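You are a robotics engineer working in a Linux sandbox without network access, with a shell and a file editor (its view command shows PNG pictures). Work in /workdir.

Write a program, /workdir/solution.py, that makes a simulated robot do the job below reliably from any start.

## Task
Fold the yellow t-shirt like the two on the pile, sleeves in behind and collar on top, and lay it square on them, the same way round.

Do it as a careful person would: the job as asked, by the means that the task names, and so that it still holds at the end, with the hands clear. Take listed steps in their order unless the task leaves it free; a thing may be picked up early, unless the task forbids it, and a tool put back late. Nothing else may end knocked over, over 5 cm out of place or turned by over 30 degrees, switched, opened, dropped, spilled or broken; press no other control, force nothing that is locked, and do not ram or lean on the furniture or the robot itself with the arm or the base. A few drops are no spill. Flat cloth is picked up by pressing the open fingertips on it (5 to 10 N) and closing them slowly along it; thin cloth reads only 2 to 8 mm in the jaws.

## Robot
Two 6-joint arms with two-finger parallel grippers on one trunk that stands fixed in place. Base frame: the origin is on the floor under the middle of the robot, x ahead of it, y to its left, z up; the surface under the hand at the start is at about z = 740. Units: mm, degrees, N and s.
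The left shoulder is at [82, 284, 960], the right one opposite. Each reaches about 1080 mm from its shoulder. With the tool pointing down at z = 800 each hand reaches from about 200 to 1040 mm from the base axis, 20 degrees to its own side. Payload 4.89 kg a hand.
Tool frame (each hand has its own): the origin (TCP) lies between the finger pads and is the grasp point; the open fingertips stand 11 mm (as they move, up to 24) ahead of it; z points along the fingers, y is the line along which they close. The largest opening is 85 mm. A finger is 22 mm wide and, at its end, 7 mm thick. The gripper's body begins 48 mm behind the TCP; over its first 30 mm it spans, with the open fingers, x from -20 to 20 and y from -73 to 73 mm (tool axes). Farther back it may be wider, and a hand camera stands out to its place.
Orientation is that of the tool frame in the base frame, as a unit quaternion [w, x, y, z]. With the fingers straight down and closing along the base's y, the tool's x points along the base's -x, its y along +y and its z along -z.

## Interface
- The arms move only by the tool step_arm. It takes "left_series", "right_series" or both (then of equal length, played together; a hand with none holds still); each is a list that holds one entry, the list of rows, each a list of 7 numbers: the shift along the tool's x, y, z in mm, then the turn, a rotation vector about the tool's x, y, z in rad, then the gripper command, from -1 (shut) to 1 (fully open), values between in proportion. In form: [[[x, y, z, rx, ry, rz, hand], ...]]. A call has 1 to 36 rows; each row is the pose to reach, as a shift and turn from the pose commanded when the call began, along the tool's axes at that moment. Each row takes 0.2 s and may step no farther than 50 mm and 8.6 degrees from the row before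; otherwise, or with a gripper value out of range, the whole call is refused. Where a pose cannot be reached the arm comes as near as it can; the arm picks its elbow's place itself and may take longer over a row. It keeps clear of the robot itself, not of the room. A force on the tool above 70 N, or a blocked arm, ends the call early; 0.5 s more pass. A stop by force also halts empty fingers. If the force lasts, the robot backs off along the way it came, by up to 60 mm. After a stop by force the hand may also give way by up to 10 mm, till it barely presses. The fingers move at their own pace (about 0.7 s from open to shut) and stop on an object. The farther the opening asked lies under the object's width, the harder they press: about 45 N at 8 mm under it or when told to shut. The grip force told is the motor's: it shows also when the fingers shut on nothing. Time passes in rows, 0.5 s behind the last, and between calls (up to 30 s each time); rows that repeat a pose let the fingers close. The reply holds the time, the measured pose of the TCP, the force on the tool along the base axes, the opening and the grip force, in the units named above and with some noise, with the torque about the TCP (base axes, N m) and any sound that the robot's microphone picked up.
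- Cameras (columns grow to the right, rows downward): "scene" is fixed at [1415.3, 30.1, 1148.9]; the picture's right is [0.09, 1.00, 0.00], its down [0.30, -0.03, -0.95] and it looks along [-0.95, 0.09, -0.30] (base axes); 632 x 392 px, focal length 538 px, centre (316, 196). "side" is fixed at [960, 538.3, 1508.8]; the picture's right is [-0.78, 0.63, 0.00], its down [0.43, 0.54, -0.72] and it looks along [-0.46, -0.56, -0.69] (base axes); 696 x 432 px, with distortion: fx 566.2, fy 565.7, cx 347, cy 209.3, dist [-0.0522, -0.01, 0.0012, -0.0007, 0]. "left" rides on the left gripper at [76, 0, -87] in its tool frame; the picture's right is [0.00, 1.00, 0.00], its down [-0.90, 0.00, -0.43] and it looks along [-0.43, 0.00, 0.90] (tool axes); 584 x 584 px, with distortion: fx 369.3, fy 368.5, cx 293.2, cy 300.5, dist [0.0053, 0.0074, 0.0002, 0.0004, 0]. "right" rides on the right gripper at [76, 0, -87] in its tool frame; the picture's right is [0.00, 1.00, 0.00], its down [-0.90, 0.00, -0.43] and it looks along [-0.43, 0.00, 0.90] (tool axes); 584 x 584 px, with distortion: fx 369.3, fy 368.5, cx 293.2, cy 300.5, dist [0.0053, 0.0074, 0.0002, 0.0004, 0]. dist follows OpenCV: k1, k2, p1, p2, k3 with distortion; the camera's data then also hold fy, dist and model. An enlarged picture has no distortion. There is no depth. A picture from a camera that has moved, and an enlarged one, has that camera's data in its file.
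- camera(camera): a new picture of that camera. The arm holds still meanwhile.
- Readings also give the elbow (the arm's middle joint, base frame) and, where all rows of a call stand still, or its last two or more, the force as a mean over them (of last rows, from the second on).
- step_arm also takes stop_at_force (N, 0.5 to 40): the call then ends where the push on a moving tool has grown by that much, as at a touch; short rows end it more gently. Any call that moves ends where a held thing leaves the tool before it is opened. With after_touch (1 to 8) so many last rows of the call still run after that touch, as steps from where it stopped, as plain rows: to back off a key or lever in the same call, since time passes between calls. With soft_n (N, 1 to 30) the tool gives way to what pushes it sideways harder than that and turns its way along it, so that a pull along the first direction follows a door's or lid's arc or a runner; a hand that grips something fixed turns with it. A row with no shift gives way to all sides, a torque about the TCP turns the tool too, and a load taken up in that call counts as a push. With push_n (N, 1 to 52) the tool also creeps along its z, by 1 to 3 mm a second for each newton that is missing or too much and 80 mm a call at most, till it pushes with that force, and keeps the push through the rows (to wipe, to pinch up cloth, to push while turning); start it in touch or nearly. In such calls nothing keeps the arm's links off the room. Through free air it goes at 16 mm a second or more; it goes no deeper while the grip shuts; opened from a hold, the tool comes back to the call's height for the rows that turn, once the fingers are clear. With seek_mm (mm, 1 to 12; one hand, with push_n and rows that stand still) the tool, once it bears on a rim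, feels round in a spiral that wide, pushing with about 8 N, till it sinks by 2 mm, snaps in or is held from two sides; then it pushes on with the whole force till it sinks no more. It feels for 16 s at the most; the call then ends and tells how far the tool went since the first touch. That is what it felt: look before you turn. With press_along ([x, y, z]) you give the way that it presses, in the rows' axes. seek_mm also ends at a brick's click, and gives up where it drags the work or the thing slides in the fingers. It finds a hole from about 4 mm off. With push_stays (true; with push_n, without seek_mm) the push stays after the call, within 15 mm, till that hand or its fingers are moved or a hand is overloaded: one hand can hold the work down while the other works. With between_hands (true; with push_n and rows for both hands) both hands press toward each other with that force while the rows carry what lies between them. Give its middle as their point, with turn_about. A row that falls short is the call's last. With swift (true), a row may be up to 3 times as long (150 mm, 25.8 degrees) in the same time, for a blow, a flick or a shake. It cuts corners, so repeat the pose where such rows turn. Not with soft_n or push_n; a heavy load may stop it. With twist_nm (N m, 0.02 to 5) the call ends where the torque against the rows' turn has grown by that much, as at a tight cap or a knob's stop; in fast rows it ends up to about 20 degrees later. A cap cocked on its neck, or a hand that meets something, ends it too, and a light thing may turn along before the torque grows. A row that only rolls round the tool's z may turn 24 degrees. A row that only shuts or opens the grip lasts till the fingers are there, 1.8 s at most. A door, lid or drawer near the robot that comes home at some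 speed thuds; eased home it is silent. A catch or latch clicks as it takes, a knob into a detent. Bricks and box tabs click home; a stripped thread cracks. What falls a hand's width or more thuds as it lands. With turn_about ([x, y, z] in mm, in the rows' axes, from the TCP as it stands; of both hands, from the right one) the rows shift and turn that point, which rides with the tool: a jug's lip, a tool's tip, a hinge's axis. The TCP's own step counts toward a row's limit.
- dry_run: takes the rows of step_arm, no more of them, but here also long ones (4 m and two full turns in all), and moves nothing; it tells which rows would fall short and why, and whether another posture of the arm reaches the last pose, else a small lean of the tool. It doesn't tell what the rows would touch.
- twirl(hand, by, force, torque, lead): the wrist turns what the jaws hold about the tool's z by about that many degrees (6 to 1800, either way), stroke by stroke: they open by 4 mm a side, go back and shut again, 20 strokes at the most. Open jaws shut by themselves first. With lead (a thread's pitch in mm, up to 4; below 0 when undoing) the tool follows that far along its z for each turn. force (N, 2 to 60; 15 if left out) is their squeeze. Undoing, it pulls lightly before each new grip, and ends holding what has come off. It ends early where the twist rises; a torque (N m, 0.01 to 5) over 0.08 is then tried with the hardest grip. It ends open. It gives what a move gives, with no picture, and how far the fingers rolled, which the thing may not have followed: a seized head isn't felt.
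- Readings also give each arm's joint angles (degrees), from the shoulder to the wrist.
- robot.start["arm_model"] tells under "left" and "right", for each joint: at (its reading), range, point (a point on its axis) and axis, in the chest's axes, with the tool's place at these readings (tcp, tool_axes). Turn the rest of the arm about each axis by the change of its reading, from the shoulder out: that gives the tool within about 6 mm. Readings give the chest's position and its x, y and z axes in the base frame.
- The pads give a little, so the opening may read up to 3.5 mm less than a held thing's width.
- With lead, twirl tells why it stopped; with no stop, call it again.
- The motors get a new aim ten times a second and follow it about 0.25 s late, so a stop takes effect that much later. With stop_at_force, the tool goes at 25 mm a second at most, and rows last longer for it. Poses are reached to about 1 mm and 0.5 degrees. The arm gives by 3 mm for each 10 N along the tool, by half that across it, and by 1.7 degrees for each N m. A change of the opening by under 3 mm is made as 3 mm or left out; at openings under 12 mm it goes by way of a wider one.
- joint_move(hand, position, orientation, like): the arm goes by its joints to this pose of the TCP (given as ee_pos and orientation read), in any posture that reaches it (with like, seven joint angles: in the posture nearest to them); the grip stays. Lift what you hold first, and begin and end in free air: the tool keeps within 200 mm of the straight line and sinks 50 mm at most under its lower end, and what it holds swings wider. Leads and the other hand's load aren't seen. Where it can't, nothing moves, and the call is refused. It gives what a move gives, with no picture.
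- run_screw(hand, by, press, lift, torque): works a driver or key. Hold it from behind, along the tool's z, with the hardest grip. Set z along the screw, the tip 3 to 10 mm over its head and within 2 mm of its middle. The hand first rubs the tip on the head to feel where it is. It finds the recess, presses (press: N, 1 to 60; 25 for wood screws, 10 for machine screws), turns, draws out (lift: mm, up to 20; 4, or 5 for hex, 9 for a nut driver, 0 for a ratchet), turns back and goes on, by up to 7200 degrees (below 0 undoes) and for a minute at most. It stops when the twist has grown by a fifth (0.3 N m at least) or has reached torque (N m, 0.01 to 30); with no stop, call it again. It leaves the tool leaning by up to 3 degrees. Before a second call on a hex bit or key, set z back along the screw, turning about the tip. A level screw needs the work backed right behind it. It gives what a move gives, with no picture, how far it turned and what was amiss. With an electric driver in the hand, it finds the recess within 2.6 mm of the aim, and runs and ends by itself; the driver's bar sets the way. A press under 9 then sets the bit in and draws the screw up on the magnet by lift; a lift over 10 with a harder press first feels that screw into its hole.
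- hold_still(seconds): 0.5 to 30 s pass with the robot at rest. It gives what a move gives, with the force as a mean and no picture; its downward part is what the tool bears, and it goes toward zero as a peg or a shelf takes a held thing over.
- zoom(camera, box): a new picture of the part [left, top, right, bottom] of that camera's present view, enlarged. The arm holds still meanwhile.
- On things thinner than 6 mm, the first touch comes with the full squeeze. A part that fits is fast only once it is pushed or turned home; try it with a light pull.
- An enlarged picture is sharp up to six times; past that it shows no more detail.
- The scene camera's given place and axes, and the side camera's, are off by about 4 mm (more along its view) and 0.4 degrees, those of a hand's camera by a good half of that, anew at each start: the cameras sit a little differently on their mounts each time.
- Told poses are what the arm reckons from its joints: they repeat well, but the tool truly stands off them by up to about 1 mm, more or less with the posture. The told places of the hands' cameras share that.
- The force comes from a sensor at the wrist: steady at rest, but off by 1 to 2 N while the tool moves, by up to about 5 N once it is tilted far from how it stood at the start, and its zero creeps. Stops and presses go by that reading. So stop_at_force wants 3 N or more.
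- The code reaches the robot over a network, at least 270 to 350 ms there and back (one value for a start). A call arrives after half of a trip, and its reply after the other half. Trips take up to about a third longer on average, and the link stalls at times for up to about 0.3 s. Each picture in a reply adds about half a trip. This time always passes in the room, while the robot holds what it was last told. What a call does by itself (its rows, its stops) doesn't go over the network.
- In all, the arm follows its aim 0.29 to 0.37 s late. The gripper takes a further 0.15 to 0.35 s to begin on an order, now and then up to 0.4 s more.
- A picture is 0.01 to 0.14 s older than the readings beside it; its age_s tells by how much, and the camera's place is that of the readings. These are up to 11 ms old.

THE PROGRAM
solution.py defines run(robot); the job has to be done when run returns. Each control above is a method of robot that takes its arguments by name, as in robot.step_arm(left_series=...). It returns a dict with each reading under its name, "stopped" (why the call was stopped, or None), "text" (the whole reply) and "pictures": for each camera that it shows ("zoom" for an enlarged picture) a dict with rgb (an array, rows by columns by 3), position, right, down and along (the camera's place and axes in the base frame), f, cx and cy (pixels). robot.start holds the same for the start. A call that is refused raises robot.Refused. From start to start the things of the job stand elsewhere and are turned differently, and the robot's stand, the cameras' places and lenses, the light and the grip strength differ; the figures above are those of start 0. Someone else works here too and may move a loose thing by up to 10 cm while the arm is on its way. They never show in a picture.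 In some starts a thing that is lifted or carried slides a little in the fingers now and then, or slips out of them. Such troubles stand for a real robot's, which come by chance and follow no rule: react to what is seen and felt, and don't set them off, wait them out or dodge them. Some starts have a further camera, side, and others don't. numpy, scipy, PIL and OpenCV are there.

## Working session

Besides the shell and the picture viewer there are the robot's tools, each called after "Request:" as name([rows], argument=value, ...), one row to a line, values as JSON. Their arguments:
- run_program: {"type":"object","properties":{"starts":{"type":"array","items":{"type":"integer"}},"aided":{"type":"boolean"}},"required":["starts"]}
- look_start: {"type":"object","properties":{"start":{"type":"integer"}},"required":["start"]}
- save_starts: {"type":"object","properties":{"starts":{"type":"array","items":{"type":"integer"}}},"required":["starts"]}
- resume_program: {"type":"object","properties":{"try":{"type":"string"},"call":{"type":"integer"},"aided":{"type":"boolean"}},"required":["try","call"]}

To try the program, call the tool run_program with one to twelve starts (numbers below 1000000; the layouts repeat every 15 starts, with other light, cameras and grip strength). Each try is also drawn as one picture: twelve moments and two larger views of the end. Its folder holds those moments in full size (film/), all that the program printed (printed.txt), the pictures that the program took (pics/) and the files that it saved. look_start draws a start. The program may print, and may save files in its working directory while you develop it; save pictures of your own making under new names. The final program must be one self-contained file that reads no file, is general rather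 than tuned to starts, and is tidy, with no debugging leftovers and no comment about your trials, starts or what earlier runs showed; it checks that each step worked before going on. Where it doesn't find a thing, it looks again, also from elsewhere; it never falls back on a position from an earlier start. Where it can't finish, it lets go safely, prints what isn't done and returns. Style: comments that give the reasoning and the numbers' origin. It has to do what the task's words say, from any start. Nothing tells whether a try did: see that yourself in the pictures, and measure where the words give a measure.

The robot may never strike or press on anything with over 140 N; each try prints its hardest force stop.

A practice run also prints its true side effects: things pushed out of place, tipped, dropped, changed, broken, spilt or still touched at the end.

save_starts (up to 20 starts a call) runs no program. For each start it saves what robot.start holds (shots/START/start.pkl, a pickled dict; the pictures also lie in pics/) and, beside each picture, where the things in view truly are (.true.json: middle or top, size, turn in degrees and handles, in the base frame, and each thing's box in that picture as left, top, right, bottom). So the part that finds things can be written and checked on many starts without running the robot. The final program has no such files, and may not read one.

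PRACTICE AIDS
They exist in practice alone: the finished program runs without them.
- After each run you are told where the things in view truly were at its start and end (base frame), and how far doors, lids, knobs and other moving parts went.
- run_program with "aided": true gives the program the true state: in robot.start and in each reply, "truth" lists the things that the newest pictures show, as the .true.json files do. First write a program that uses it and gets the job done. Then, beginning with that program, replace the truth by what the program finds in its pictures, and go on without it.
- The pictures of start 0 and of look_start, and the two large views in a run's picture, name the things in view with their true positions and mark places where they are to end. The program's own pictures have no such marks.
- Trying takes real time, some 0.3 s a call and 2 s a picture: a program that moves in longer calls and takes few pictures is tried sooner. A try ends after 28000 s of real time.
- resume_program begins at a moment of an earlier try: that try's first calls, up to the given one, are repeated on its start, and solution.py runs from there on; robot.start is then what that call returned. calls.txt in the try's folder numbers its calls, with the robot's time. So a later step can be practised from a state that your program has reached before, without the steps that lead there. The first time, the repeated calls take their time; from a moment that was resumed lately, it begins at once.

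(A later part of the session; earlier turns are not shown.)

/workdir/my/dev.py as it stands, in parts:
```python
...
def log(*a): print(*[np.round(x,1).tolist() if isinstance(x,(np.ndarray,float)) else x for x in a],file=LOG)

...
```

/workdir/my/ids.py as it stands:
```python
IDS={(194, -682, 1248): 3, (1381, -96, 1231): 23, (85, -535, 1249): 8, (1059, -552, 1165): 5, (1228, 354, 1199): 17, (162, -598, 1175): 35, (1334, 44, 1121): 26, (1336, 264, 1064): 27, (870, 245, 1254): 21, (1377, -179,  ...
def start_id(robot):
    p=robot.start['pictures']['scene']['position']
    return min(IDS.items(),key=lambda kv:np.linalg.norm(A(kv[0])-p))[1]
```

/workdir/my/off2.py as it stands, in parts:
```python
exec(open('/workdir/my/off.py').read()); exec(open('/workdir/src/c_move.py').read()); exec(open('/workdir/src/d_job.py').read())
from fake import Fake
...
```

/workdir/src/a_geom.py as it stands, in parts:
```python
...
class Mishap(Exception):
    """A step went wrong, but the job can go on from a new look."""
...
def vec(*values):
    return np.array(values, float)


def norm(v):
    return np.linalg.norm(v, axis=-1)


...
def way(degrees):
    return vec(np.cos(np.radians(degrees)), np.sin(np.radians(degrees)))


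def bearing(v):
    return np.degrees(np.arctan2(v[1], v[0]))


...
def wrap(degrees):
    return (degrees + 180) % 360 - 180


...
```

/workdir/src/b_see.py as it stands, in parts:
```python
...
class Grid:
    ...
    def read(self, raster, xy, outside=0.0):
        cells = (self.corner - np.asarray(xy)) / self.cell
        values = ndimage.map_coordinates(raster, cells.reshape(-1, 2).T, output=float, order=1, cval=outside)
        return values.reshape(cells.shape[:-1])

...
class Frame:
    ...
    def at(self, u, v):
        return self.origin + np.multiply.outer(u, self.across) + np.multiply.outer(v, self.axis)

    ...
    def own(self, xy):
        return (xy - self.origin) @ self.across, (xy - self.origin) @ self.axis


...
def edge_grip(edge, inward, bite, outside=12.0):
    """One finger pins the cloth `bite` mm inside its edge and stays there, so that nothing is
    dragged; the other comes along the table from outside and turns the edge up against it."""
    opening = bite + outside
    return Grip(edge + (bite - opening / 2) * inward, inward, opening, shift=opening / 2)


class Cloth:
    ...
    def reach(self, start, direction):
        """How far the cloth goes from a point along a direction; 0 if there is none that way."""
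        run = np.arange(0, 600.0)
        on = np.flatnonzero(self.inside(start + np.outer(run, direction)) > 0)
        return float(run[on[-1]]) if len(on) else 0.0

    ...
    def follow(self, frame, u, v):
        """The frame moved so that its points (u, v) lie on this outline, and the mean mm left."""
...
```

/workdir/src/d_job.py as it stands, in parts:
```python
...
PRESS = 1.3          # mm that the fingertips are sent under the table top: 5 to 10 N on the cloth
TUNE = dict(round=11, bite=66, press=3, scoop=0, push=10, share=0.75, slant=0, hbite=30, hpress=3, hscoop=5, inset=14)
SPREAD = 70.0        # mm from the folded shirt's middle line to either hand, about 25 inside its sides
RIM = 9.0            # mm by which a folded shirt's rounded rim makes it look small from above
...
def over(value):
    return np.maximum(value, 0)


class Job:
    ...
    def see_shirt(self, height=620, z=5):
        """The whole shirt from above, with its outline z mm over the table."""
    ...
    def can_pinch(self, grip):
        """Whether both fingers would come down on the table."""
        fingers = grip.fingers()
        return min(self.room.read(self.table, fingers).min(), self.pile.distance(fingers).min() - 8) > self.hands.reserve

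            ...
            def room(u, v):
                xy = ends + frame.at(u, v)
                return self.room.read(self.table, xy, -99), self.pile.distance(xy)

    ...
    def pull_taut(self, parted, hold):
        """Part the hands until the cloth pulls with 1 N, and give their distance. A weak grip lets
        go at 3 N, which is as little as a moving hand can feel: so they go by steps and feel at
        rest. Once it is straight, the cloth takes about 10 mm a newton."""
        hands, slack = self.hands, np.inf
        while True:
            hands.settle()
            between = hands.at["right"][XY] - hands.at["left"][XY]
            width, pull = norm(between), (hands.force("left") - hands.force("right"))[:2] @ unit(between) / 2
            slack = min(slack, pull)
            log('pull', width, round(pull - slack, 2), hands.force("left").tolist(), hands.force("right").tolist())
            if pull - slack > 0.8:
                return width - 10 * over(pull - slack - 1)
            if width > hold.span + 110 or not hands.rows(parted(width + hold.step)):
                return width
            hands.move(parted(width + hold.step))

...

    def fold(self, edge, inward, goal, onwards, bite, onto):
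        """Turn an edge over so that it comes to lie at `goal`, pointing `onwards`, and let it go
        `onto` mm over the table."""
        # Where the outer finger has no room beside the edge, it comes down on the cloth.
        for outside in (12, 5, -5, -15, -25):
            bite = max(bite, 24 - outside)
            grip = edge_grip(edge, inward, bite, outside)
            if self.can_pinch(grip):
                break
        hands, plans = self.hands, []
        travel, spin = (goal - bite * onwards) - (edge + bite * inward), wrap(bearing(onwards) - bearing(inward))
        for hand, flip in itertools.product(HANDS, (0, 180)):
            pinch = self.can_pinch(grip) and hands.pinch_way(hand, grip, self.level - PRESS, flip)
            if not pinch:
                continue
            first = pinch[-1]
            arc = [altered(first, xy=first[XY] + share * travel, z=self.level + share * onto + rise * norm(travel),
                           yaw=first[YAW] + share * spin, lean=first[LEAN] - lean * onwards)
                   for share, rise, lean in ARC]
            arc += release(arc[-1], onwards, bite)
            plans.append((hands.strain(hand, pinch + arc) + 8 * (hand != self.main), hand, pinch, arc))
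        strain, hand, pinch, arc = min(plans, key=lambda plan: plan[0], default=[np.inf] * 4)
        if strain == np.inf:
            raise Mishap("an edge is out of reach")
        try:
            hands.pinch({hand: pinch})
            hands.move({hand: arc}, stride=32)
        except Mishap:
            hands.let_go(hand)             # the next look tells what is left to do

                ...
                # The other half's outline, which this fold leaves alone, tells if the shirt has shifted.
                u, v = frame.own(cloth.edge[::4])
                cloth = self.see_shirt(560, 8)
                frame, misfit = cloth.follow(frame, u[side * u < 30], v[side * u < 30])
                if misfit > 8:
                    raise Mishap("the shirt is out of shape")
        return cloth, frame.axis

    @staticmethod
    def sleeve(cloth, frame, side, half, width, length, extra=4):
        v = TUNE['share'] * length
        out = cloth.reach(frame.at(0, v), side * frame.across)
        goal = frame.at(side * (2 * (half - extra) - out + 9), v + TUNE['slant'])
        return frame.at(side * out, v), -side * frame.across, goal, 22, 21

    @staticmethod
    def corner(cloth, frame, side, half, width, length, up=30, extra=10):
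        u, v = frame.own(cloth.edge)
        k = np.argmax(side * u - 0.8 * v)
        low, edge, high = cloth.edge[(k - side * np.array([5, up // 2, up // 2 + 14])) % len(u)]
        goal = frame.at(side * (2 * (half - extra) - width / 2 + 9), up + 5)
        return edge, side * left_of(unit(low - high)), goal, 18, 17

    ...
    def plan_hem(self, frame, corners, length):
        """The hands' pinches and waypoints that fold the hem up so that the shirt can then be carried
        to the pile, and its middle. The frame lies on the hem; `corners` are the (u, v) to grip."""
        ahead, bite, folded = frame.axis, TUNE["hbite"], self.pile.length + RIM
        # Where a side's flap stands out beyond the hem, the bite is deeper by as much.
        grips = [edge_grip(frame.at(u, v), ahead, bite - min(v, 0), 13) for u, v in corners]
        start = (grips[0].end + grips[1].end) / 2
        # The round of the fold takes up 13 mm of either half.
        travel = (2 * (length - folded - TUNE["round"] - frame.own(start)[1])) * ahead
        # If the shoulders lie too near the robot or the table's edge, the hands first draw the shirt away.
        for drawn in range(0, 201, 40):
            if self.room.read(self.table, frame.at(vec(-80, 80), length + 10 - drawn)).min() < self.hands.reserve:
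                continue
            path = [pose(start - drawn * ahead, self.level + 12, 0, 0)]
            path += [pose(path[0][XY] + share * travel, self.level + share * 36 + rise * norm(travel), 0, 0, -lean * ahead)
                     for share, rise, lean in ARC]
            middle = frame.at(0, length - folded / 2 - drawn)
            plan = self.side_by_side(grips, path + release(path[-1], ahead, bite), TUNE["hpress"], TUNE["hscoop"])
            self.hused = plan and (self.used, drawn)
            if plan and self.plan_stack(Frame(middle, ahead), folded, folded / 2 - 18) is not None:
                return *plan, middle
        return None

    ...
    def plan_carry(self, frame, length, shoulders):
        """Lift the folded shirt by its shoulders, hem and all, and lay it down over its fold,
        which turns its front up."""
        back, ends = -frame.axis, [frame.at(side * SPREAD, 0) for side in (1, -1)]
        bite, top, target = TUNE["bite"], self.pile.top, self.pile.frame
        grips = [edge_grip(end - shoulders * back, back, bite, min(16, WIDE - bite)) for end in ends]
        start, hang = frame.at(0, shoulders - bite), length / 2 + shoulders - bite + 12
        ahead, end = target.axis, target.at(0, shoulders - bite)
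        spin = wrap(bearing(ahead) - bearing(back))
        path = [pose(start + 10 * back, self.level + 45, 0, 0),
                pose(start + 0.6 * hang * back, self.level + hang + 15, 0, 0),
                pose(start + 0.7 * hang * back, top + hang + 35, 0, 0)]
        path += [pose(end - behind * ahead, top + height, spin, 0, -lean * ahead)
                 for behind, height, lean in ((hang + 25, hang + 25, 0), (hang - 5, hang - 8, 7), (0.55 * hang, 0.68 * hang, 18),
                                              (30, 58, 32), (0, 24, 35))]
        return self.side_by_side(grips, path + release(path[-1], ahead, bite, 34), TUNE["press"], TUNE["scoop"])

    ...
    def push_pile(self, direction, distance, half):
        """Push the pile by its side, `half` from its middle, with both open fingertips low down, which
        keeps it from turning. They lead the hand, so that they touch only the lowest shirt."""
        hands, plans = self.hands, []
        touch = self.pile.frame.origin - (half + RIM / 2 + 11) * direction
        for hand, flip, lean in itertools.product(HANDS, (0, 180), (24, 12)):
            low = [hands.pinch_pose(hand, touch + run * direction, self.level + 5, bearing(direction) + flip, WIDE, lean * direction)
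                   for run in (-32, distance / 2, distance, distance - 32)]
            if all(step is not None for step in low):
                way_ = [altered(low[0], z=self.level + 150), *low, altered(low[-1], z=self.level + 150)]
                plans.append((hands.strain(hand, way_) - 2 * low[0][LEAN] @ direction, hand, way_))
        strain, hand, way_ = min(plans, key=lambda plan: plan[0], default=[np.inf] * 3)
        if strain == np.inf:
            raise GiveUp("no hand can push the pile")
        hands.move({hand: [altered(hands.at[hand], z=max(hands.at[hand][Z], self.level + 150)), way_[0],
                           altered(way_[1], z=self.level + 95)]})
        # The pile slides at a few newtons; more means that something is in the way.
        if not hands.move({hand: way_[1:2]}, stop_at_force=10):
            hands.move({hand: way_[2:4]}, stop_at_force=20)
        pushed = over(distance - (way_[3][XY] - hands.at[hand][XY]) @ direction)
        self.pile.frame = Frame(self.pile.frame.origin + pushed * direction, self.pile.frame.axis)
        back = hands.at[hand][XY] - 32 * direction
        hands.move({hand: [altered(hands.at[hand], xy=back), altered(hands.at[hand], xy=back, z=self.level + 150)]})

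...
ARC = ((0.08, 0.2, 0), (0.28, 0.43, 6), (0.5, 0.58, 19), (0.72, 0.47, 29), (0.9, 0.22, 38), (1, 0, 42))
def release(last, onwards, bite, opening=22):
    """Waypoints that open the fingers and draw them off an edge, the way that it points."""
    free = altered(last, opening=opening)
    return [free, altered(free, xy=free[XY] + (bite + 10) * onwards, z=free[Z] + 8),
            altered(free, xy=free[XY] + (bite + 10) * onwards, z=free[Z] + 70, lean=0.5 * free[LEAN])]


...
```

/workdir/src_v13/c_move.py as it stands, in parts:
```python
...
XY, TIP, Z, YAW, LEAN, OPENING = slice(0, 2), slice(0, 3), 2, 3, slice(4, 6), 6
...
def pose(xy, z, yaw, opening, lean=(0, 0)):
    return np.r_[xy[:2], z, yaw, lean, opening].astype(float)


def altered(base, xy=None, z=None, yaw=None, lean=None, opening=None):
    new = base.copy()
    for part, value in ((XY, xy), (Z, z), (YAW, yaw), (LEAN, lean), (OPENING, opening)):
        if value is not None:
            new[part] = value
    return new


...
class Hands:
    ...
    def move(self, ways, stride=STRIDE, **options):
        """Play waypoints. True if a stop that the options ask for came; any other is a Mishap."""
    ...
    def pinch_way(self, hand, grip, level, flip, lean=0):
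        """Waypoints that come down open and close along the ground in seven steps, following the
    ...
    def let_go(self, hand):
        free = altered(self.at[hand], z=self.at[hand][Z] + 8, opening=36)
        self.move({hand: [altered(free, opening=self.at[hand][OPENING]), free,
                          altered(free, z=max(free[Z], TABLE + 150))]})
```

```bash
cd /workdir && cat > my/ed.py <<'E'
class Ed:
    def __init__(s,p): s.p='/workdir/'+p; s.s=open(s.p).read()
    def rep(s,a,b):
        assert s.s.count(a)==1,(s.s.count(a),a); s.s=s.s.replace(a,b)
    def between(s,a,b,new):
        i=s.s.index(a); j=s.s.index(b,i); s.s=s.s[:i]+new+s.s[j:]
    def save(s): open(s.p,'w').write(s.s)
E
python - <<'E'
import sys; sys.path.insert(0,'/workdir/my'); from ed import Ed
e=Ed('src/d_job.py')
e.rep("TUNE = dict(round=11, bite=66, press=3, scoop=0, push=10, share=0.75, slant=0, hbite=30, hpress=3, hscoop=5, inset=14)",
      "TUNE = dict(round=11, bite=64, press=3.5, scoop=5, push=10, share=0.75, slant=0, hbite=32, hpress=4, hscoop=5, inset=11, both=1, extra=4, cextra=10, drop=24, open=34, back=4)")
e.rep('''            if pull - slack > 0.8:
                return width''','''            # Well short of the span, it is more likely noise or a twist, which a harder pull undoes.
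            if pull - slack > np.interp(width / hold.span, (0.8, 0.97), (2.0, 0.9)):
                return width''')
e.between("    def fold(self, edge","    @staticmethod\n    def sleeve(",'''    def fold_ways(self, hand, onwards, edge, inward, goal, bite, onto):
        """A hand's ways, as (pinch, arc), to turn an edge over so that it comes to lie at `goal`,
        pointing `onwards`, and to let it go `onto` mm over the table."""
        # Where the outer finger has no room beside the edge, it comes down on the cloth.
        for outside in (12, 5, -5, -15, -25):
            bite = max(bite, 24 - outside)
            grip = edge_grip(edge, inward, bite, outside)
            if self.can_pinch(grip):
                break
        else:
            return
        travel, spin = (goal - bite * onwards) - (edge + bite * inward), wrap(bearing(onwards) - bearing(inward))
        for flip in (0, 180):
            pinch = self.hands.pinch_way(hand, grip, self.level - PRESS, flip)
            if pinch:
                first = pinch[-1]
                arc = [altered(first, xy=first[XY] + share * travel, z=self.level + share * onto + rise * norm(travel),
                               yaw=first[YAW] + share * spin, lean=first[LEAN] - lean * onwards)
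                       for share, rise, lean in ARC]
                yield pinch, arc + release(arc[-1], onwards, bite)

    def fold(self, onwards, edges):
        """Turn two edges over at once, which leaves the straightest fold; if the hands can't, the first."""
        hands, plans = self.hands, []
        if len(edges) == 2 and TUNE["both"]:
            for order in (HANDS, HANDS[::-1]):
                for ways in itertools.product(*(self.fold_ways(hand, onwards, *edge) for hand, edge in zip(order, edges))):
                    rows = hands.rows({hand: pinch + arc for hand, (pinch, arc) in zip(order, ways)})
                    leans = [norm(pinch[0][LEAN]) for pinch, _ in ways]
                    if rows and max(leans) < 32:
                        plans.append((len(rows["left"]) + sum(leans), dict(zip(order, ways))))
        if not plans:
            plans = [(hands.strain(hand, pinch + arc) + 8 * (hand != self.main), {hand: (pinch, arc)})
                     for hand in HANDS for pinch, arc in self.fold_ways(hand, onwards, *edges[0])]
        strain, plan = min(plans, key=lambda plan: plan[0], default=(np.inf, None))
        if strain == np.inf:
            raise Mishap("an edge is out of reach")
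        log('fold', list(plan), [np.round(norm(p[0][0][LEAN])) for p in plan.values()])
        try:
            hands.pinch({hand: pinch for hand, (pinch, _) in plan.items()})
            hands.move({hand: arc for hand, (_, arc) in plan.items()}, stride=32)
        except Mishap:
            for hand in plan:
                hands.let_go(hand)         # the next look tells what is left to do

    def fold_sides(self, cloth, hem):
        """Fold both sides onto the back, to the pile's width, each by its sleeve and its hem."""
        frame, half = hem.frame, (self.pile.width + RIM) / 2
        length = cloth.reach(frame.origin, frame.axis)
        for side in (1, -1):
            for tries in itertools.count():
                edges = [part(cloth, frame, side, half, hem.width, length) for part in (self.sleeve, self.corner)]
                edges = [edge for edge in edges if side * frame.own(edge[0])[0] > half + 22]
                if not edges:
                    break
                if tries == 6:
                    raise Mishap("a side does not stay folded")
                self.fold(-side * frame.across, [(*edge[:3], edge[3] + 2 * over(tries - 1), edge[4]) for edge in edges])
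                # The other half's outline, which this fold leaves alone, tells if the shirt has shifted.
                u, v = frame.own(cloth.edge[::4])
                cloth = self.see_shirt(560, 8)
                frame, misfit = cloth.follow(frame, u[side * u < 30], v[side * u < 30])
                if misfit > 8:
                    raise Mishap("the shirt is out of shape")
        return cloth, frame.axis

''')
e.rep("width, length, extra=4):\n        v = TUNE","width, length):\n        extra = TUNE['extra']\n        v = TUNE")
e.rep("width, length, up=30, extra=10):\n","width, length, up=30):\n        extra = TUNE['cextra']\n")
e.between("        start = (grips[0].end + grips[1].end) / 2\n","            path += [pose(path[0][XY] + share",'''        spin = wrap(bearing(frame.across) - bearing(grips[0].end - grips[1].end))
        # The round of the fold takes up 11 mm of either half.
        travel = 2 * (length - folded - TUNE["round"] - bite) * ahead
        # The hands first draw the shirt straight and square, and further if its shoulders lie too
        # near the robot or the table's edge.
        for drawn in range(15, 201, 35):
            if self.room.read(self.table, frame.at(vec(-80, 80), length + 10 - drawn)).min() < self.hands.reserve:
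                continue
            path = [pose(frame.at(0, bite - drawn), self.level + 12, spin, 0)]
''')
e.rep("self.level + share * 36 + rise * norm(travel), 0, 0, -lean * ahead)","self.level + share * 36 + rise * norm(travel), spin, 0, -lean * ahead)")
e.rep("ahead, end = target.axis, target.at(0, shoulders - bite)","ahead, end = target.axis, target.at(0, shoulders - bite + TUNE['back'])")
e.rep("(30, 58, 32), (0, 24, 35))]","(30, 58, 32), (0, TUNE['drop'], 35))]")
e.rep("release(path[-1], ahead, bite, 34)","release(path[-1], ahead, bite, TUNE['open'])")
e.rep('''        # The pile slides at a few newtons; more means that something is in the way.
        if not hands.move({hand: way_[1:2]}, stop_at_force=10):
            hands.move({hand: way_[2:4]}, stop_at_force=20)
''','''        # The pile slides at a few newtons, with a jolt now and then. If the hand is stopped again and
        # again, something is in the way.
        if not hands.move({hand: way_[1:2]}, stop_at_force=10):
            for _ in range(5):
                if not hands.move({hand: way_[2:3]}, stop_at_force=30):
                    break
''')
e.rep("for run in (-32, distance / 2, distance, distance - 32)]","for run in (-32, distance, distance - 32)]")
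e.rep("pushed = over(distance - (way_[3][XY]","pushed = over(distance - (way_[2][XY]")
e.save()
E
sed -n '/def open_out/,/def is_flat/p;/def drag/,/def put_down/p' src/d_job.py | head -5; cat my/off.py my/off2.py | head -60
```

```text
    def open_out(self):
        """Lift and lay the shirt until it lies flat on its front; gives its outline and hem."""
        for _ in range(10):
            try:
                cloth = self.see_shirt()
import pickle,glob,sys,json
exec(open('/workdir/src/a_geom.py').read()); exec(open('/workdir/src/b_see.py').read())
sys.path.insert(0,'/workdir/my'); from montage import mont
ST=pickle.load(open('/workdir/shots/0/start.pkl','rb'))
ARMS={h:Arm(ST['arm_model'][h],np.array(ST['chest position'])) for h in HANDS}
def qR(q): return Rotation.from_quat(np.roll(q,-1)).as_matrix()
def prep(p,r,h=None):
    if h is None: h=min(HANDS,key=lambda h:norm(np.array(r[h+'_ee_pos'])-p['position']))
    o=HANDS[h=='left']
    p['clear']=clear_of_robot(p,np.array(r[h+'_ee_pos']),qR(r[h+'_orientation']),r[h+'_grip_width'],ARMS[o].solve(np.array(r[o+'_ee_pos']),qR(r[o+'_orientation']))[0]); return p
def load(f):
    d=pickle.load(open(f,'rb')); p=d['pic']; p['rgb']=cv2.imdecode(p['rgb'],1)
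    if p.get('clear') is None:
        if 'left_ee_pos' in d.get('read',{}): prep(p,d['read'])
        else:
            L=np.radians(CAMERA_LEAN); y=p['right']; z=np.cos(L)*p['along']-np.sin(L)*p['down']; z=unit(z); x=np.cross(y,z); R=np.stack([x,y,z],1)
            p['clear']=clear_of_robot(p,p['position']-R@CAMERA,R,85,{})
    elif p['clear'].ndim==1: p['clear']=cv2.imdecode(p['clear'],0)
    return p,d.get('truth'),d
def px(g,xy): return tuple(int(round(v)) for v in ((g.corner-xy)/g.cell)[::-1])
def bgr(rgb): return np.ascontiguousarray(np.clip(rgb,0,255).astype(np.uint8)[:,:,::-1])
def text(im,s,y=14): cv2.putText(im,s,(3,y),0,.45,(0,0,0),3); cv2.putText(im,s,(3,y),0,.45,(255,255,255),1)
exec(open('/workdir/my/off.py').read()); exec(open('/workdir/src/c_move.py').read()); exec(open('/workdir/src/d_job.py').read())
from fake import Fake
def mkjob(n,D=None):
    job=Job(Fake(n)); job.survey(); return job
```

```bash
cd /workdir; wc -l src/*.py my/*.py | tail -60; cat my/mk.sh; cat src/a_geom.py
```

```text
    20 my/d17.py
    22 my/d18.py
    15 my/d19.py
    17 my/d2.py
     5 my/d20.py
    11 my/d3.py
    18 my/d4.py
     8 my/d5.py
    21 my/d6.py
    14 my/d7.py
    15 my/d8.py
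    18 my/d9.py
    36 my/dev.py
    19 my/e1.py
    23 my/e10.py
    54 my/e11.py
    21 my/e12.py
    10 my/e13.py
    25 my/e14.py
     7 my/e15.py
    32 my/e2.py
    76 my/e3.py
    26 my/e4.py
   110 my/e7.py
    48 my/e8.py
    74 my/e9.py
     7 my/ed.py
    75 my/fake.py
    51 my/fitkin.py
    26 my/fitkin2.py
    25 my/fv.py
     4 my/ids.py
    37 my/kin.py
    11 my/lg.py
    55 my/lib0.py
     1 my/model.py
    16 my/montage.py
    22 my/off.py
     4 my/off2.py
    34 my/ortho0.py
    23 my/osheet.py
    12 my/pk.py
    19 my/res.py
    15 my/res2.py
    16 my/rs.py
    13 my/sh.py
    16 my/sheet.py
    11 my/t1.py
     6 my/t2.py
    11 my/t3.py
    11 my/t4.py
    14 my/t5.py
    16 my/t6.py
     8 my/t7.py
    20 my/t8.py
    11 my/t9.py
    45 my/trace.py
    56 my/x8.py
     8 my/zs.py
  3299 total
#!/bin/bash
cd /workdir; cat src/[a-z]_*.py > solution.py
if [ -n "$1" ]; then cat my/dev.py my/model.py my/res.py my/res2.py my/trace.py >> solution.py; sed 's/A(kv\[0\])/np.array(kv[0])/' my/ids.py >> solution.py; cat my/$1.py >> solution.py; fi
import contextlib
import functools
import itertools

import cv2
import numpy as np
from scipy import ndimage, optimize
from scipy.spatial.transform import Rotation

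HANDS = ("left", "right")
UP = np.array([0.0, 0.0, 1.0])
TOOL_DOWN = np.diag([-1.0, 1.0, -1.0])       # fingers down, closing along the base's y
CAMERA = np.array([76.0, 0.0, -87.0])        # a hand's camera, in its tool frame
CAMERA_LEAN = 25.6                           # degrees from the tool's z to that camera's axis
WIDE = 85.0                                  # the largest opening
TABLE = 740.0                                # the table top, as the task gives it; it is felt later
# The robot stops the axis of each of these parts so far from an arm's thick links, and from its beam.
ARM_BERTH = {"gripper": 132, "camera": 115, "flange": 168, "wrist": 152}
BEAM_BERTH = {"gripper": 105, "camera": 85, "flange": 110, "wrist": 110}
MARGIN = 6.0                                 # mm kept from every limit: the arm model's own error


class Mishap(Exception):
    """A step went wrong, but the job can go on from a new look."""


class GiveUp(Exception):
    """The job can't go on; the text says why."""


# ---------------------------------------------------------------- geometry

def vec(*values):
    return np.array(values, float)


def norm(v):
    return np.linalg.norm(v, axis=-1)


def unit(v):
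    return v / (norm(v) + 1e-9)


def dot(a, b):
    return (a * b).sum(-1)


def lift(xy, z):
    return vec(xy[0], xy[1], z)


def way(degrees):
    return vec(np.cos(np.radians(degrees)), np.sin(np.radians(degrees)))


def bearing(v):
    return np.degrees(np.arctan2(v[1], v[0]))


def left_of(v):
    return vec(-v[1], v[0])


def wrap(degrees):
    return (degrees + 180) % 360 - 180


def turn(axis, degrees):
    """Rotation matrix about an axis; a stack of them for an array of angles."""
    return Rotation.from_rotvec(np.multiply.outer(np.radians(degrees), axis)).as_matrix()


def tip_ahead(opening):
    """How far the fingertips stand ahead of the TCP. They swing on 57 mm links, from 11 mm
    when open to 24 mm when shut."""
    return np.sqrt(57.0 ** 2 - (opening / 2 - 6) ** 2) - 32.8


def gap(a0, a1, b0, b1):
    """Distance between the segments a0-a1 and b0-b1 (also for arrays of segments)."""
    da, db, off = a1 - a0, b1 - b0, a0 - b0
    aa, bb, ab = dot(da, da) + 1e-9, dot(db, db) + 1e-9, dot(da, db)
    ao, bo = dot(da, off), dot(db, off)
    s = np.clip((ab * bo - ao * bb) / (aa * bb - ab * ab + 1e-9), 0, 1)
    t = np.clip((ab * s + bo) / bb, 0, 1)
    s = np.clip((ab * t - ao) / aa, 0, 1)
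    return norm(off + da * s[..., None] - db * t[..., None])


class Arm:
    """One arm's kinematics in closed form, elbow up, with the lengths of robot.start's model."""

    def __init__(self, model, chest):
        points, axes = np.array(model["point"]), np.array(model["axis"])
        normal = axes[1]
        upper, fore = points[3] - points[1], points[4] - points[3]
        self.base = chest + points[0]
        self.upper = norm(upper - normal * (upper @ normal))
        self.fore = norm(fore - normal * (fore @ normal))
        step = (points[6] - points[5]) @ axes[5]
        wrist = points[5] + axes[5] * step
        self.wrist_link = abs(step)
        self.hand_link = norm(np.array(model["tcp"]) - wrist)
        self.offset = (wrist - points[0]) @ normal

    def solve(self, pos, rot):
        """The links as (end, end, radius), and the mm to spare before a joint's limit."""
        wrist = pos - self.hand_link * rot[..., 2]
        out = wrist - self.base
        radius = norm(out[..., :2])
        head = np.arctan2(out[..., 1], out[..., 0]) - np.arcsin(np.clip(self.offset / radius, -1, 1))
        ahead = np.stack([np.cos(head), np.sin(head), 0 * head], -1)
        aside = np.cross(UP, ahead)
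        link = np.cross(rot[..., 2], aside)
        link /= norm(link)[..., None] + 1e-9
        bend = wrist - self.wrist_link * link
        fore_end = bend - self.offset * aside
        level, up = dot(fore_end - self.base, ahead), (fore_end - self.base)[..., 2]
        span = np.hypot(level, up)
        rise = np.arctan2(up, level) + np.arccos(np.clip(
            (self.upper ** 2 + span ** 2 - self.fore ** 2) / (2 * self.upper * span), -1, 1))
        elbow = self.base + self.upper * (ahead * np.cos(rise)[..., None] + UP * np.sin(rise)[..., None])
        roll = np.degrees(np.arctan2(dot(rot[..., 1], link), -dot(rot[..., 0], link)))
        base, shoulder = self.base + 0 * wrist, self.base + self.offset * aside
        flange, camera = pos - 130 * rot[..., 2], pos + rot @ CAMERA
        links = {"foot": (base - 162 * UP, base, 80), "shoulder": (base, shoulder, 80),
                 "upper": (shoulder, elbow + self.offset * aside, 80), "fore": (elbow, fore_end, 65),
                 "bend": (fore_end, bend, 55), "wrist": (bend, wrist, 58), "flange": (wrist, flange, 60),
                 "gripper": (flange, pos - 25 * rot[..., 2], 48), "camera": (camera, camera, 30)}
        # Short of a straight elbow, of a wrist over the first axis, of an upper arm leant far
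        # back and of the last joint's 175 degrees; a degree counts as 3 mm.
        spare = np.min([self.upper + self.fore - 10 - span, span - 160, radius - 150,
                        3 * (138 - np.degrees(rise)), 3 * (168 - abs(roll))], 0)
        return links, spare

    def spare(self, pos, rot):
        """Mm to spare at this pose; below 0 the arm would stop short of it."""
        links, spare = self.solve(pos, rot)
        # The front edge of the beam that carries both arms.
        beam = [vec(self.base[0] + 60, y, self.base[2] - 192) + 0 * pos for y in (-600, 600)]
        for part, berth in BEAM_BERTH.items():
            spare = np.minimum(spare, gap(*links[part][:2], *beam) - berth)
        return np.minimum(spare, hand_to_arm(links, links))


def hand_to_arm(hand, arm):
    """Mm to spare between one arm's hand and wrist and the thick links of the same or the other arm."""
    return np.min([gap(*hand[part][:2], *arm[link][:2]) - berth
                   for part, berth in ARM_BERTH.items() for link in ("foot", "shoulder", "upper")], 0)


def between_arms(first, second):
    """Mm to spare between two arms' links."""
    return np.min([gap(a0, a1, b0, b1) - ra - rb for a0, a1, ra in first.values() for b0, b1, rb in second.values()]
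                  + [hand_to_arm(first, second) - MARGIN, hand_to_arm(second, first) - MARGIN], 0)
```

```bash
cd /workdir; cat src/b_see.py
```

```text
# ---------------------------------------------------------------- pictures

def project(picture, points):
    """Pixel column and row of points in the base frame; far off the picture if out of view."""
    ray = points - picture["position"]
    depth = ray @ picture["along"]
    x, y = ray @ picture["right"] / np.maximum(depth, 1), ray @ picture["down"] / np.maximum(depth, 1)
    r2 = x * x + y * y
    if picture.get("dist") is not None:
        k1, k2, p1, p2, k3 = picture["dist"]
        gain = 1 + r2 * (k1 + r2 * (k2 + r2 * k3))
        x, y = (x * gain + 2 * p1 * x * y + p2 * (r2 + 2 * x * x),
                y * gain + p1 * (r2 + 2 * y * y) + 2 * p2 * x * y)
    column = np.where((depth < 1) | (r2 > 1.6), -1e4, picture["cx"] + picture["f"] * x)
    return column, picture["cy"] + picture.get("fy", picture["f"]) * y


def disc(radius):
    size = 2 * int(round(radius)) + 1
    return cv2.getStructuringElement(cv2.MORPH_ELLIPSE, (size, size))


def morph(mask, operation, radius):
    return cv2.morphologyEx(mask.astype(np.uint8), operation, disc(radius)) > 0


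def largest(mask):
    labels, count = ndimage.label(mask)
    return labels == 1 + np.argmax(np.bincount(labels.ravel())[1:]) if count else mask


def is_yellow(rgb):
    """Yellow has much more of both red and green than of blue. Grey things in warm light come up
    to 25 levels; glare leaves the shirt only 45, but is brighter than they are."""
    warm = np.minimum(rgb[..., 0], rgb[..., 1])
    least = np.interp(warm, (0, 120, 215, 245), (5, 36, 40, 28))
    return (warm - rgb[..., 2] > least) & (rgb[..., 0] > 0.93 * rgb[..., 1])


def is_red(rgb):
    """Red, with green and blue about level: that leaves out wood and the shirt's orange print."""
    red, green, blue = np.moveaxis(rgb, -1, 0)
    return (red > 1.3 * np.maximum(green, blue) + 10) & (green - blue < 0.17 * red)


def greenness(rgb):
    """Levels of green over a mix of red and blue that a warm or cold cast leaves alone: 20 to 40
    on the table, also in glare, and under 8 on a grey floor."""
    return rgb[..., 1] - 0.6 * rgb[..., 0] - 0.4 * rgb[..., 2]


class Grid:
    """A level raster, seen from above with the base's x up and its y to the left."""

    def __init__(self, centre, half, cell):
        self.cell = cell
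        self.corner = np.asarray(centre[:2]) + half
        self.shape = tuple(np.ceil(2 * (half + np.zeros(2)) / cell).astype(int))
        self.xy = self.place(np.stack(np.indices(self.shape), -1))

    def place(self, cells):
        return self.corner - np.asarray(cells) * self.cell

    def read(self, raster, xy, outside=0.0):
        cells = (self.corner - np.asarray(xy)) / self.cell
        values = ndimage.map_coordinates(raster, cells.reshape(-1, 2).T, output=float, order=1, cval=outside)
        return values.reshape(cells.shape[:-1])

    def view(self, picture, z):
        """The picture thrown on this raster at height z, and where it shows that level."""
        column, row = project(picture, np.dstack([self.xy, np.full(self.shape, z)]))
        maps = column.astype(np.float32), row.astype(np.float32)
        rgb = cv2.remap(picture["rgb"].astype(np.float32), *maps, cv2.INTER_LINEAR)
        return rgb, cv2.remap(picture["clear"], *maps, cv2.INTER_NEAREST) > 0

    def depth(self, mask):
        """Signed distance to the mask's edge in mm, above 0 inside."""
        inside = cv2.distanceTransform(np.pad(mask, 1).astype(np.uint8), cv2.DIST_L2, 5)[1:-1, 1:-1]
        outside = cv2.distanceTransform((~mask).astype(np.uint8), cv2.DIST_L2, 5)
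        return self.cell * np.where(mask, inside - 0.5, 0.5 - outside)

    def outline(self, mask, step=2.0):
        """The mask's outer edge, anticlockwise from above, as points `step` mm apart."""
        found = cv2.findContours(mask.astype(np.uint8), cv2.RETR_EXTERNAL, cv2.CHAIN_APPROX_NONE)[0]
        line = self.place(max(found, key=len)[:, 0, ::-1])
        line = ndimage.gaussian_filter1d(line, 1.2, axis=0, mode="wrap")
        if np.sum(line[:, 0] * np.roll(line[:, 1], -1) - line[:, 1] * np.roll(line[:, 0], -1)) < 0:
            line = line[::-1]
        line = np.vstack([line, line[:1]])
        run = np.r_[0, np.cumsum(norm(np.diff(line, axis=0)))]
        return np.stack([np.interp(np.arange(0, run[-1], step), run, line[:, k]) for k in (0, 1)], 1)


def clear_of_robot(picture, pos, rot, opening, other_links):
    """The pixels of a hand's picture that neither its own fingers nor the other arm cover."""
    clear = np.ones(picture["rgb"].shape[:2], np.uint8)
    half = opening / 2

    def blank(points):
        column, row = project({**picture, "dist": None}, points)
        pixels = np.stack([column, row], 1)[column > -9e3]
        if len(pixels) > 2:
            cv2.fillConvexPoly(clear, cv2.convexHull(pixels.astype(np.int32)), 0)

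    # Each finger's pad and its links, and the palm, as boxes in the tool frame with 3 mm to spare.
    boxes = [((-22, 22), (-40, 40), (-75, -44))]
    for side in (-1, 1):
        boxes.append(((-14, 14), (side * (half - 3), side * (half + 13)), (-30, tip_ahead(opening) + 3)))
        boxes.append(((-17, 19), (side * (half - 12), side * (half + 34)), (-60, tip_ahead(opening) - 36)))
    for box in boxes:
        blank(pos + np.array(list(itertools.product(*box))) @ rot.T)
    ball = np.array([unit(vec(*v)) for v in itertools.product((-1, 0, 1), repeat=3)])
    for start, end, radius in other_links.values():
        for first, second in itertools.pairwise(np.linspace(start, end, 6)):
            blank(np.vstack([first + ball * (radius + 25), second + ball * (radius + 25)]))
    return clear


def fit_line(points):
    """A point on the best line, its way (first point to last) and the points' RMS distance."""
    middle = points.mean(0)
    along = np.linalg.svd(points - middle, full_matrices=False)[2][0]
    along = along * np.sign(along @ (points[-1] - points[0]) + 1e-9)
    return middle, along, float(np.std((points - middle) @ left_of(along)))


class Frame:
    """A garment's own axes: u across it to the left, v along it towards the collar."""

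    def __init__(self, origin, axis):
        self.origin, self.axis, self.across = np.asarray(origin, float), unit(axis), left_of(unit(axis))

    def at(self, u, v):
        return self.origin + np.multiply.outer(u, self.across) + np.multiply.outer(v, self.axis)

    def place(self, uv):
        return self.origin + uv @ np.array([self.across, self.axis])

    def own(self, xy):
        return (xy - self.origin) @ self.across, (xy - self.origin) @ self.axis


class Grip:
    """A place to pinch: the fingers come down around xy and close along `across`, while their
    middle moves by `shift` that way."""

    def __init__(self, xy, across, opening, shift=0.0, merit=0.0):
        self.xy, self.across, self.opening, self.shift, self.merit = xy, unit(across), opening, shift, merit
        self.end = xy + shift * self.across

    def reversed(self):
        """The same grip with the fingers' places swapped."""
        return Grip(self.xy, -self.across, self.opening, -self.shift, self.merit)

    def fingers(self):
        return self.xy + np.outer((-1, 1), self.across) * (self.opening / 2 + 4)


def edge_grip(edge, inward, bite, outside=12.0):
    """One finger pins the cloth `bite` mm inside its edge and stays there, so that nothing is
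    dragged; the other comes along the table from outside and turns the edge up against it."""
    opening = bite + outside
    return Grip(edge + (bite - opening / 2) * inward, inward, opening, shift=opening / 2)


class Cloth:
    """The yellow shirt's outline at height z: what no picture shows to be anything else."""

    def __init__(self, grid, pictures, z):
        views = [grid.view(picture, z) for picture in pictures]
        self.grid, self.picture, (self.rgb, seen) = grid, pictures[0], views[0]
        yellow = np.all([is_yellow(rgb) | ~shown for rgb, shown in views], 0) & seen
        self.mask = ndimage.binary_fill_holes(largest(morph(yellow, cv2.MORPH_OPEN, 1)))
        self.area = self.mask.sum() * grid.cell ** 2
        # Even a tight heap covers a hand's breadth squared.
        self.found = self.area > 100 ** 2
        if self.found:
            self.centre = grid.xy[self.mask].mean(0)
            self.edge = grid.outline(self.mask)
            self.depth = grid.depth(self.mask)
            rim = morph(self.mask, cv2.MORPH_DILATE, 2) & ~self.mask
            self.whole = (rim & ~seen).sum() < 10 and not (self.mask[[0, -1]].any() or self.mask[:, [0, -1]].any())

    def inside(self, xy):
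        return self.grid.read(self.depth, xy, -99.0)

    def stretch(self, start, end):
        """The outline between two of its point numbers, going anticlockwise."""
        return self.edge[np.arange(start, start + (end - start) % len(self.edge) + 1) % len(self.edge)]

    def corners(self, arm=36.0, sharper=128.0):
        """Point numbers of the outline's outward corners, as measured over `arm` mm to each side."""
        steps = int(arm / 2)
        before, after = self.edge - np.roll(self.edge, steps, 0), np.roll(self.edge, -steps, 0) - self.edge
        bend = np.degrees(np.arctan2(before[:, 0] * after[:, 1] - before[:, 1] * after[:, 0], dot(before, after)))
        peak = bend == ndimage.maximum_filter1d(bend, 2 * steps + 1, mode="wrap")
        return np.flatnonzero(peak & (bend > 180 - sharper))

    def ends(self, usable):
        """Grips on the parts that stick out, with more merit the narrower they are. Each is as near
        its part's tip as is `usable`, for the tip may hang over the table's edge."""
        before, after = np.roll(self.edge, 33, 0), np.roll(self.edge, -33, 0)
        out = self.edge - (before + after) / 2
        convex = out[:, 0] * (after - before)[:, 1] > out[:, 1] * (after - before)[:, 0]
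        # 66 mm along the outline to each side: 0 on a straight edge, 0.3 at a square corner and
        # 0.6 at the end of a sleeve.
        narrow = ndimage.gaussian_filter1d(np.where(convex, 1 - norm(after - before) / 132, 0), 2, mode="wrap")
        grips = []
        for k in np.flatnonzero((narrow == ndimage.maximum_filter1d(narrow, 41, mode="wrap")) & (narrow > 0.08)):
            for depth, twist in itertools.product((22, 32, 42, 54, 66), (90, 65, 115)):
                xy, across = self.edge[k] - depth * unit(out[k]), way(bearing(-out[k]) + twist)
                # Where the cloth goes on, it may be another part's: that finger stays close.
                runs = vec(self.run(xy, across), self.run(xy, -across))
                to_left, to_right = np.where(runs < 30, runs, 16)
                grip = Grip(xy + across * (to_left - to_right) / 2, across,
                            max(to_left + to_right + 16, 48), merit=narrow[k])
                if usable(grip):
                    grips.append(grip)
                    break
        return grips

    def run(self, start, direction):
        """How far the cloth goes on unbroken from a point along a direction."""
        return float(np.argmin(self.inside(start + np.outer(np.arange(600.0), direction)) > 0))

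    def reach(self, start, direction):
        """How far the cloth goes from a point along a direction; 0 if there is none that way."""
        run = np.arange(0, 600.0)
        on = np.flatnonzero(self.inside(start + np.outer(run, direction)) > 0)
        return float(run[on[-1]]) if len(on) else 0.0

    def sides(self, frame, heights):
        """How far the cloth reaches from a frame's axis at these v: to the left, and to the right."""
        return np.array([[self.reach(frame.at(0, v), side * frame.across) for v in heights] for side in (1, -1)])

    def follow(self, frame, u, v):
        """The frame moved so that its points (u, v) lie on this outline, and the mean mm left."""
        def moved(change):
            return Frame(frame.origin + change[:2], way(bearing(frame.axis) + change[2]))

        fits = [optimize.least_squares(lambda change: self.inside(moved(change).at(u, v)), (x, y, 0.0),
                                       loss="soft_l1", f_scale=2, x_scale=(4, 4, 1))
                for x, y in itertools.product((0.1, -70, 70), repeat=2)]
        best = min(fits, key=lambda fit: abs(fit.fun).mean() + 0.01 * norm(fit.x))
        return moved(best.x), abs(best.fun).mean()

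    def oblong(self, axis):
        """The frame in the middle of a folded shirt, square to its sides, and its width and length."""
        frame = Frame(self.centre, axis)
        for _ in range(2):
            heights = np.linspace(-0.36, 0.3, 12) * np.ptp(frame.own(self.edge)[1])
            left, right = self.sides(frame, heights)
            middle, along, _ = fit_line(frame.at((left - right) / 2, heights))
            frame = Frame(middle, along)
        fold = -np.median([self.run(frame.at(u, 0), -frame.axis) for u in range(-60, 61, 30)])
        end = frame.own(self.edge)[1].max()
        return Frame(frame.at(0, (fold + end) / 2), frame.axis), np.median(left + right), end - fold

    def shows_print(self, xy):
        """Whether the front's print, an orange disc 40 mm wide, shows within 50 mm of xy. It has
        far less green than the cloth all round it, but as much red, which a shadow has not."""
        red, green = self.rgb[..., 0], self.rgb[..., 1]
        near = (norm(self.grid.xy - xy) < 50) & (self.depth > 25)

        def spot_and_ring(values):
            spot = cv2.GaussianBlur(values, (0, 0), 6 / self.grid.cell)
            steps = [34 / self.grid.cell * way(angle) for angle in range(0, 360, 45)]
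            return spot, np.array([ndimage.shift(spot, step, order=0, mode="nearest") for step in steps])

        share, shares = spot_and_ring(green / (red + 1))
        light, lights = spot_and_ring(red)
        return bool((near & (share < np.sort(shares, 0)[1] - 0.06) & (light > 0.9 * np.median(lights, 0))).any())


class Hem:
    """A straight edge between two square corners, with the side seams that run up from them."""

    def __init__(self, cloth, start, end):
        edge = cloth.stretch(start, end)
        self.line = fit_line(edge[8:-8])
        # The outline runs anticlockwise: down the left seam, along the hem and up the right seam.
        self.seams = {1: fit_line(cloth.stretch(start - 75, start - 10)[::-1]),
                      -1: fit_line(cloth.stretch(end + 10, end + 75))}
        self.corner = {1: edge[0], -1: edge[-1]}
        axis = unit(self.seams[1][1] + self.seams[-1][1])
        self.frame = Frame((edge[0] + edge[-1]) / 2, axis)
        self.width = (self.seams[1][0] - self.seams[-1][0]) @ self.frame.across
        splay = abs(wrap(bearing(self.seams[1][1]) - bearing(self.seams[-1][1])))
        skew = abs(wrap(bearing(axis) - bearing(left_of(self.line[1]))))
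        crooked = self.line[2] + self.seams[1][2] + self.seams[-1][2]
        # About 1 for a shirt that lies open, and over 3 for the chance edges of a heap.
        self.fault = splay / 15 + skew / 15 + crooked / 7


def find_hem(cloth, least, most):
    """The pair of corners between `least` and `most` mm apart that looks most like a hem, if any does."""
    hems = []
    for start, end in itertools.permutations(cloth.corners(), 2):
        chord = norm(cloth.edge[start] - cloth.edge[end])
        if least < chord < most and 2 * len(cloth.stretch(start, end)) < 1.25 * chord:
            hems.append(Hem(cloth, start, end))
    return min((hem for hem in hems if hem.fault < 2.6), key=lambda hem: hem.fault, default=None)


class Pile:
    """The top shirt of the pile: its middle, its size and the way to its collar."""

    def __init__(self, grid, picture, top):
        rgb, seen = grid.view(picture, top - 6)      # its rounded rim makes the outline
        mask = ndimage.binary_fill_holes(largest(morph(is_red(rgb) & seen, cv2.MORPH_OPEN, 2)))
        self.found = mask.sum() * grid.cell ** 2 > 120 ** 2
        if not self.found:
            return
        self.top = top
        self.whole = not (morph(mask, cv2.MORPH_DILATE, 3) & ~seen).any()
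        middle, size, angle = cv2.minAreaRect(grid.outline(mask).astype(np.float32))
        self.width, self.length = sorted(size)
        frame = Frame(middle, way(angle + (0 if size[0] > size[1] else 90)))
        # The neckband's seams are the only dark lines well inside the outline.
        light = rgb.sum(-1)
        lines = np.clip(cv2.GaussianBlur(light, (0, 0), 8 / grid.cell) - cv2.GaussianBlur(light, (0, 0), 1), 4, None)
        u, v = frame.own(grid.xy)
        band = (grid.depth(mask) > 10) & (abs(u) < self.width / 3) & (abs(v) > self.length / 5)
        self.contrast = lines[band & (v > 0)].mean() / lines[band & (v < 0)].mean()
        self.frame = Frame(middle, frame.axis * (1 if self.contrast > 1 else -1))

    @contextlib.contextmanager
    def imagined(self, shift):
        """Plan as if it stood at this (u, v)."""
        here, self.frame = self.frame, Frame(self.frame.at(*shift), self.frame.axis)
        try:
            yield
        finally:
            self.frame = here

    def distance(self, xy):
        """Mm outside the pile; the shirt underneath may stand out by 12."""
        u, v = self.frame.own(xy)
        du, dv = abs(u) - self.width / 2 - 12, abs(v) - self.length / 2 - 12
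        return np.hypot(np.maximum(du, 0), np.maximum(dv, 0)) + np.minimum(np.maximum(du, dv), 0)
```

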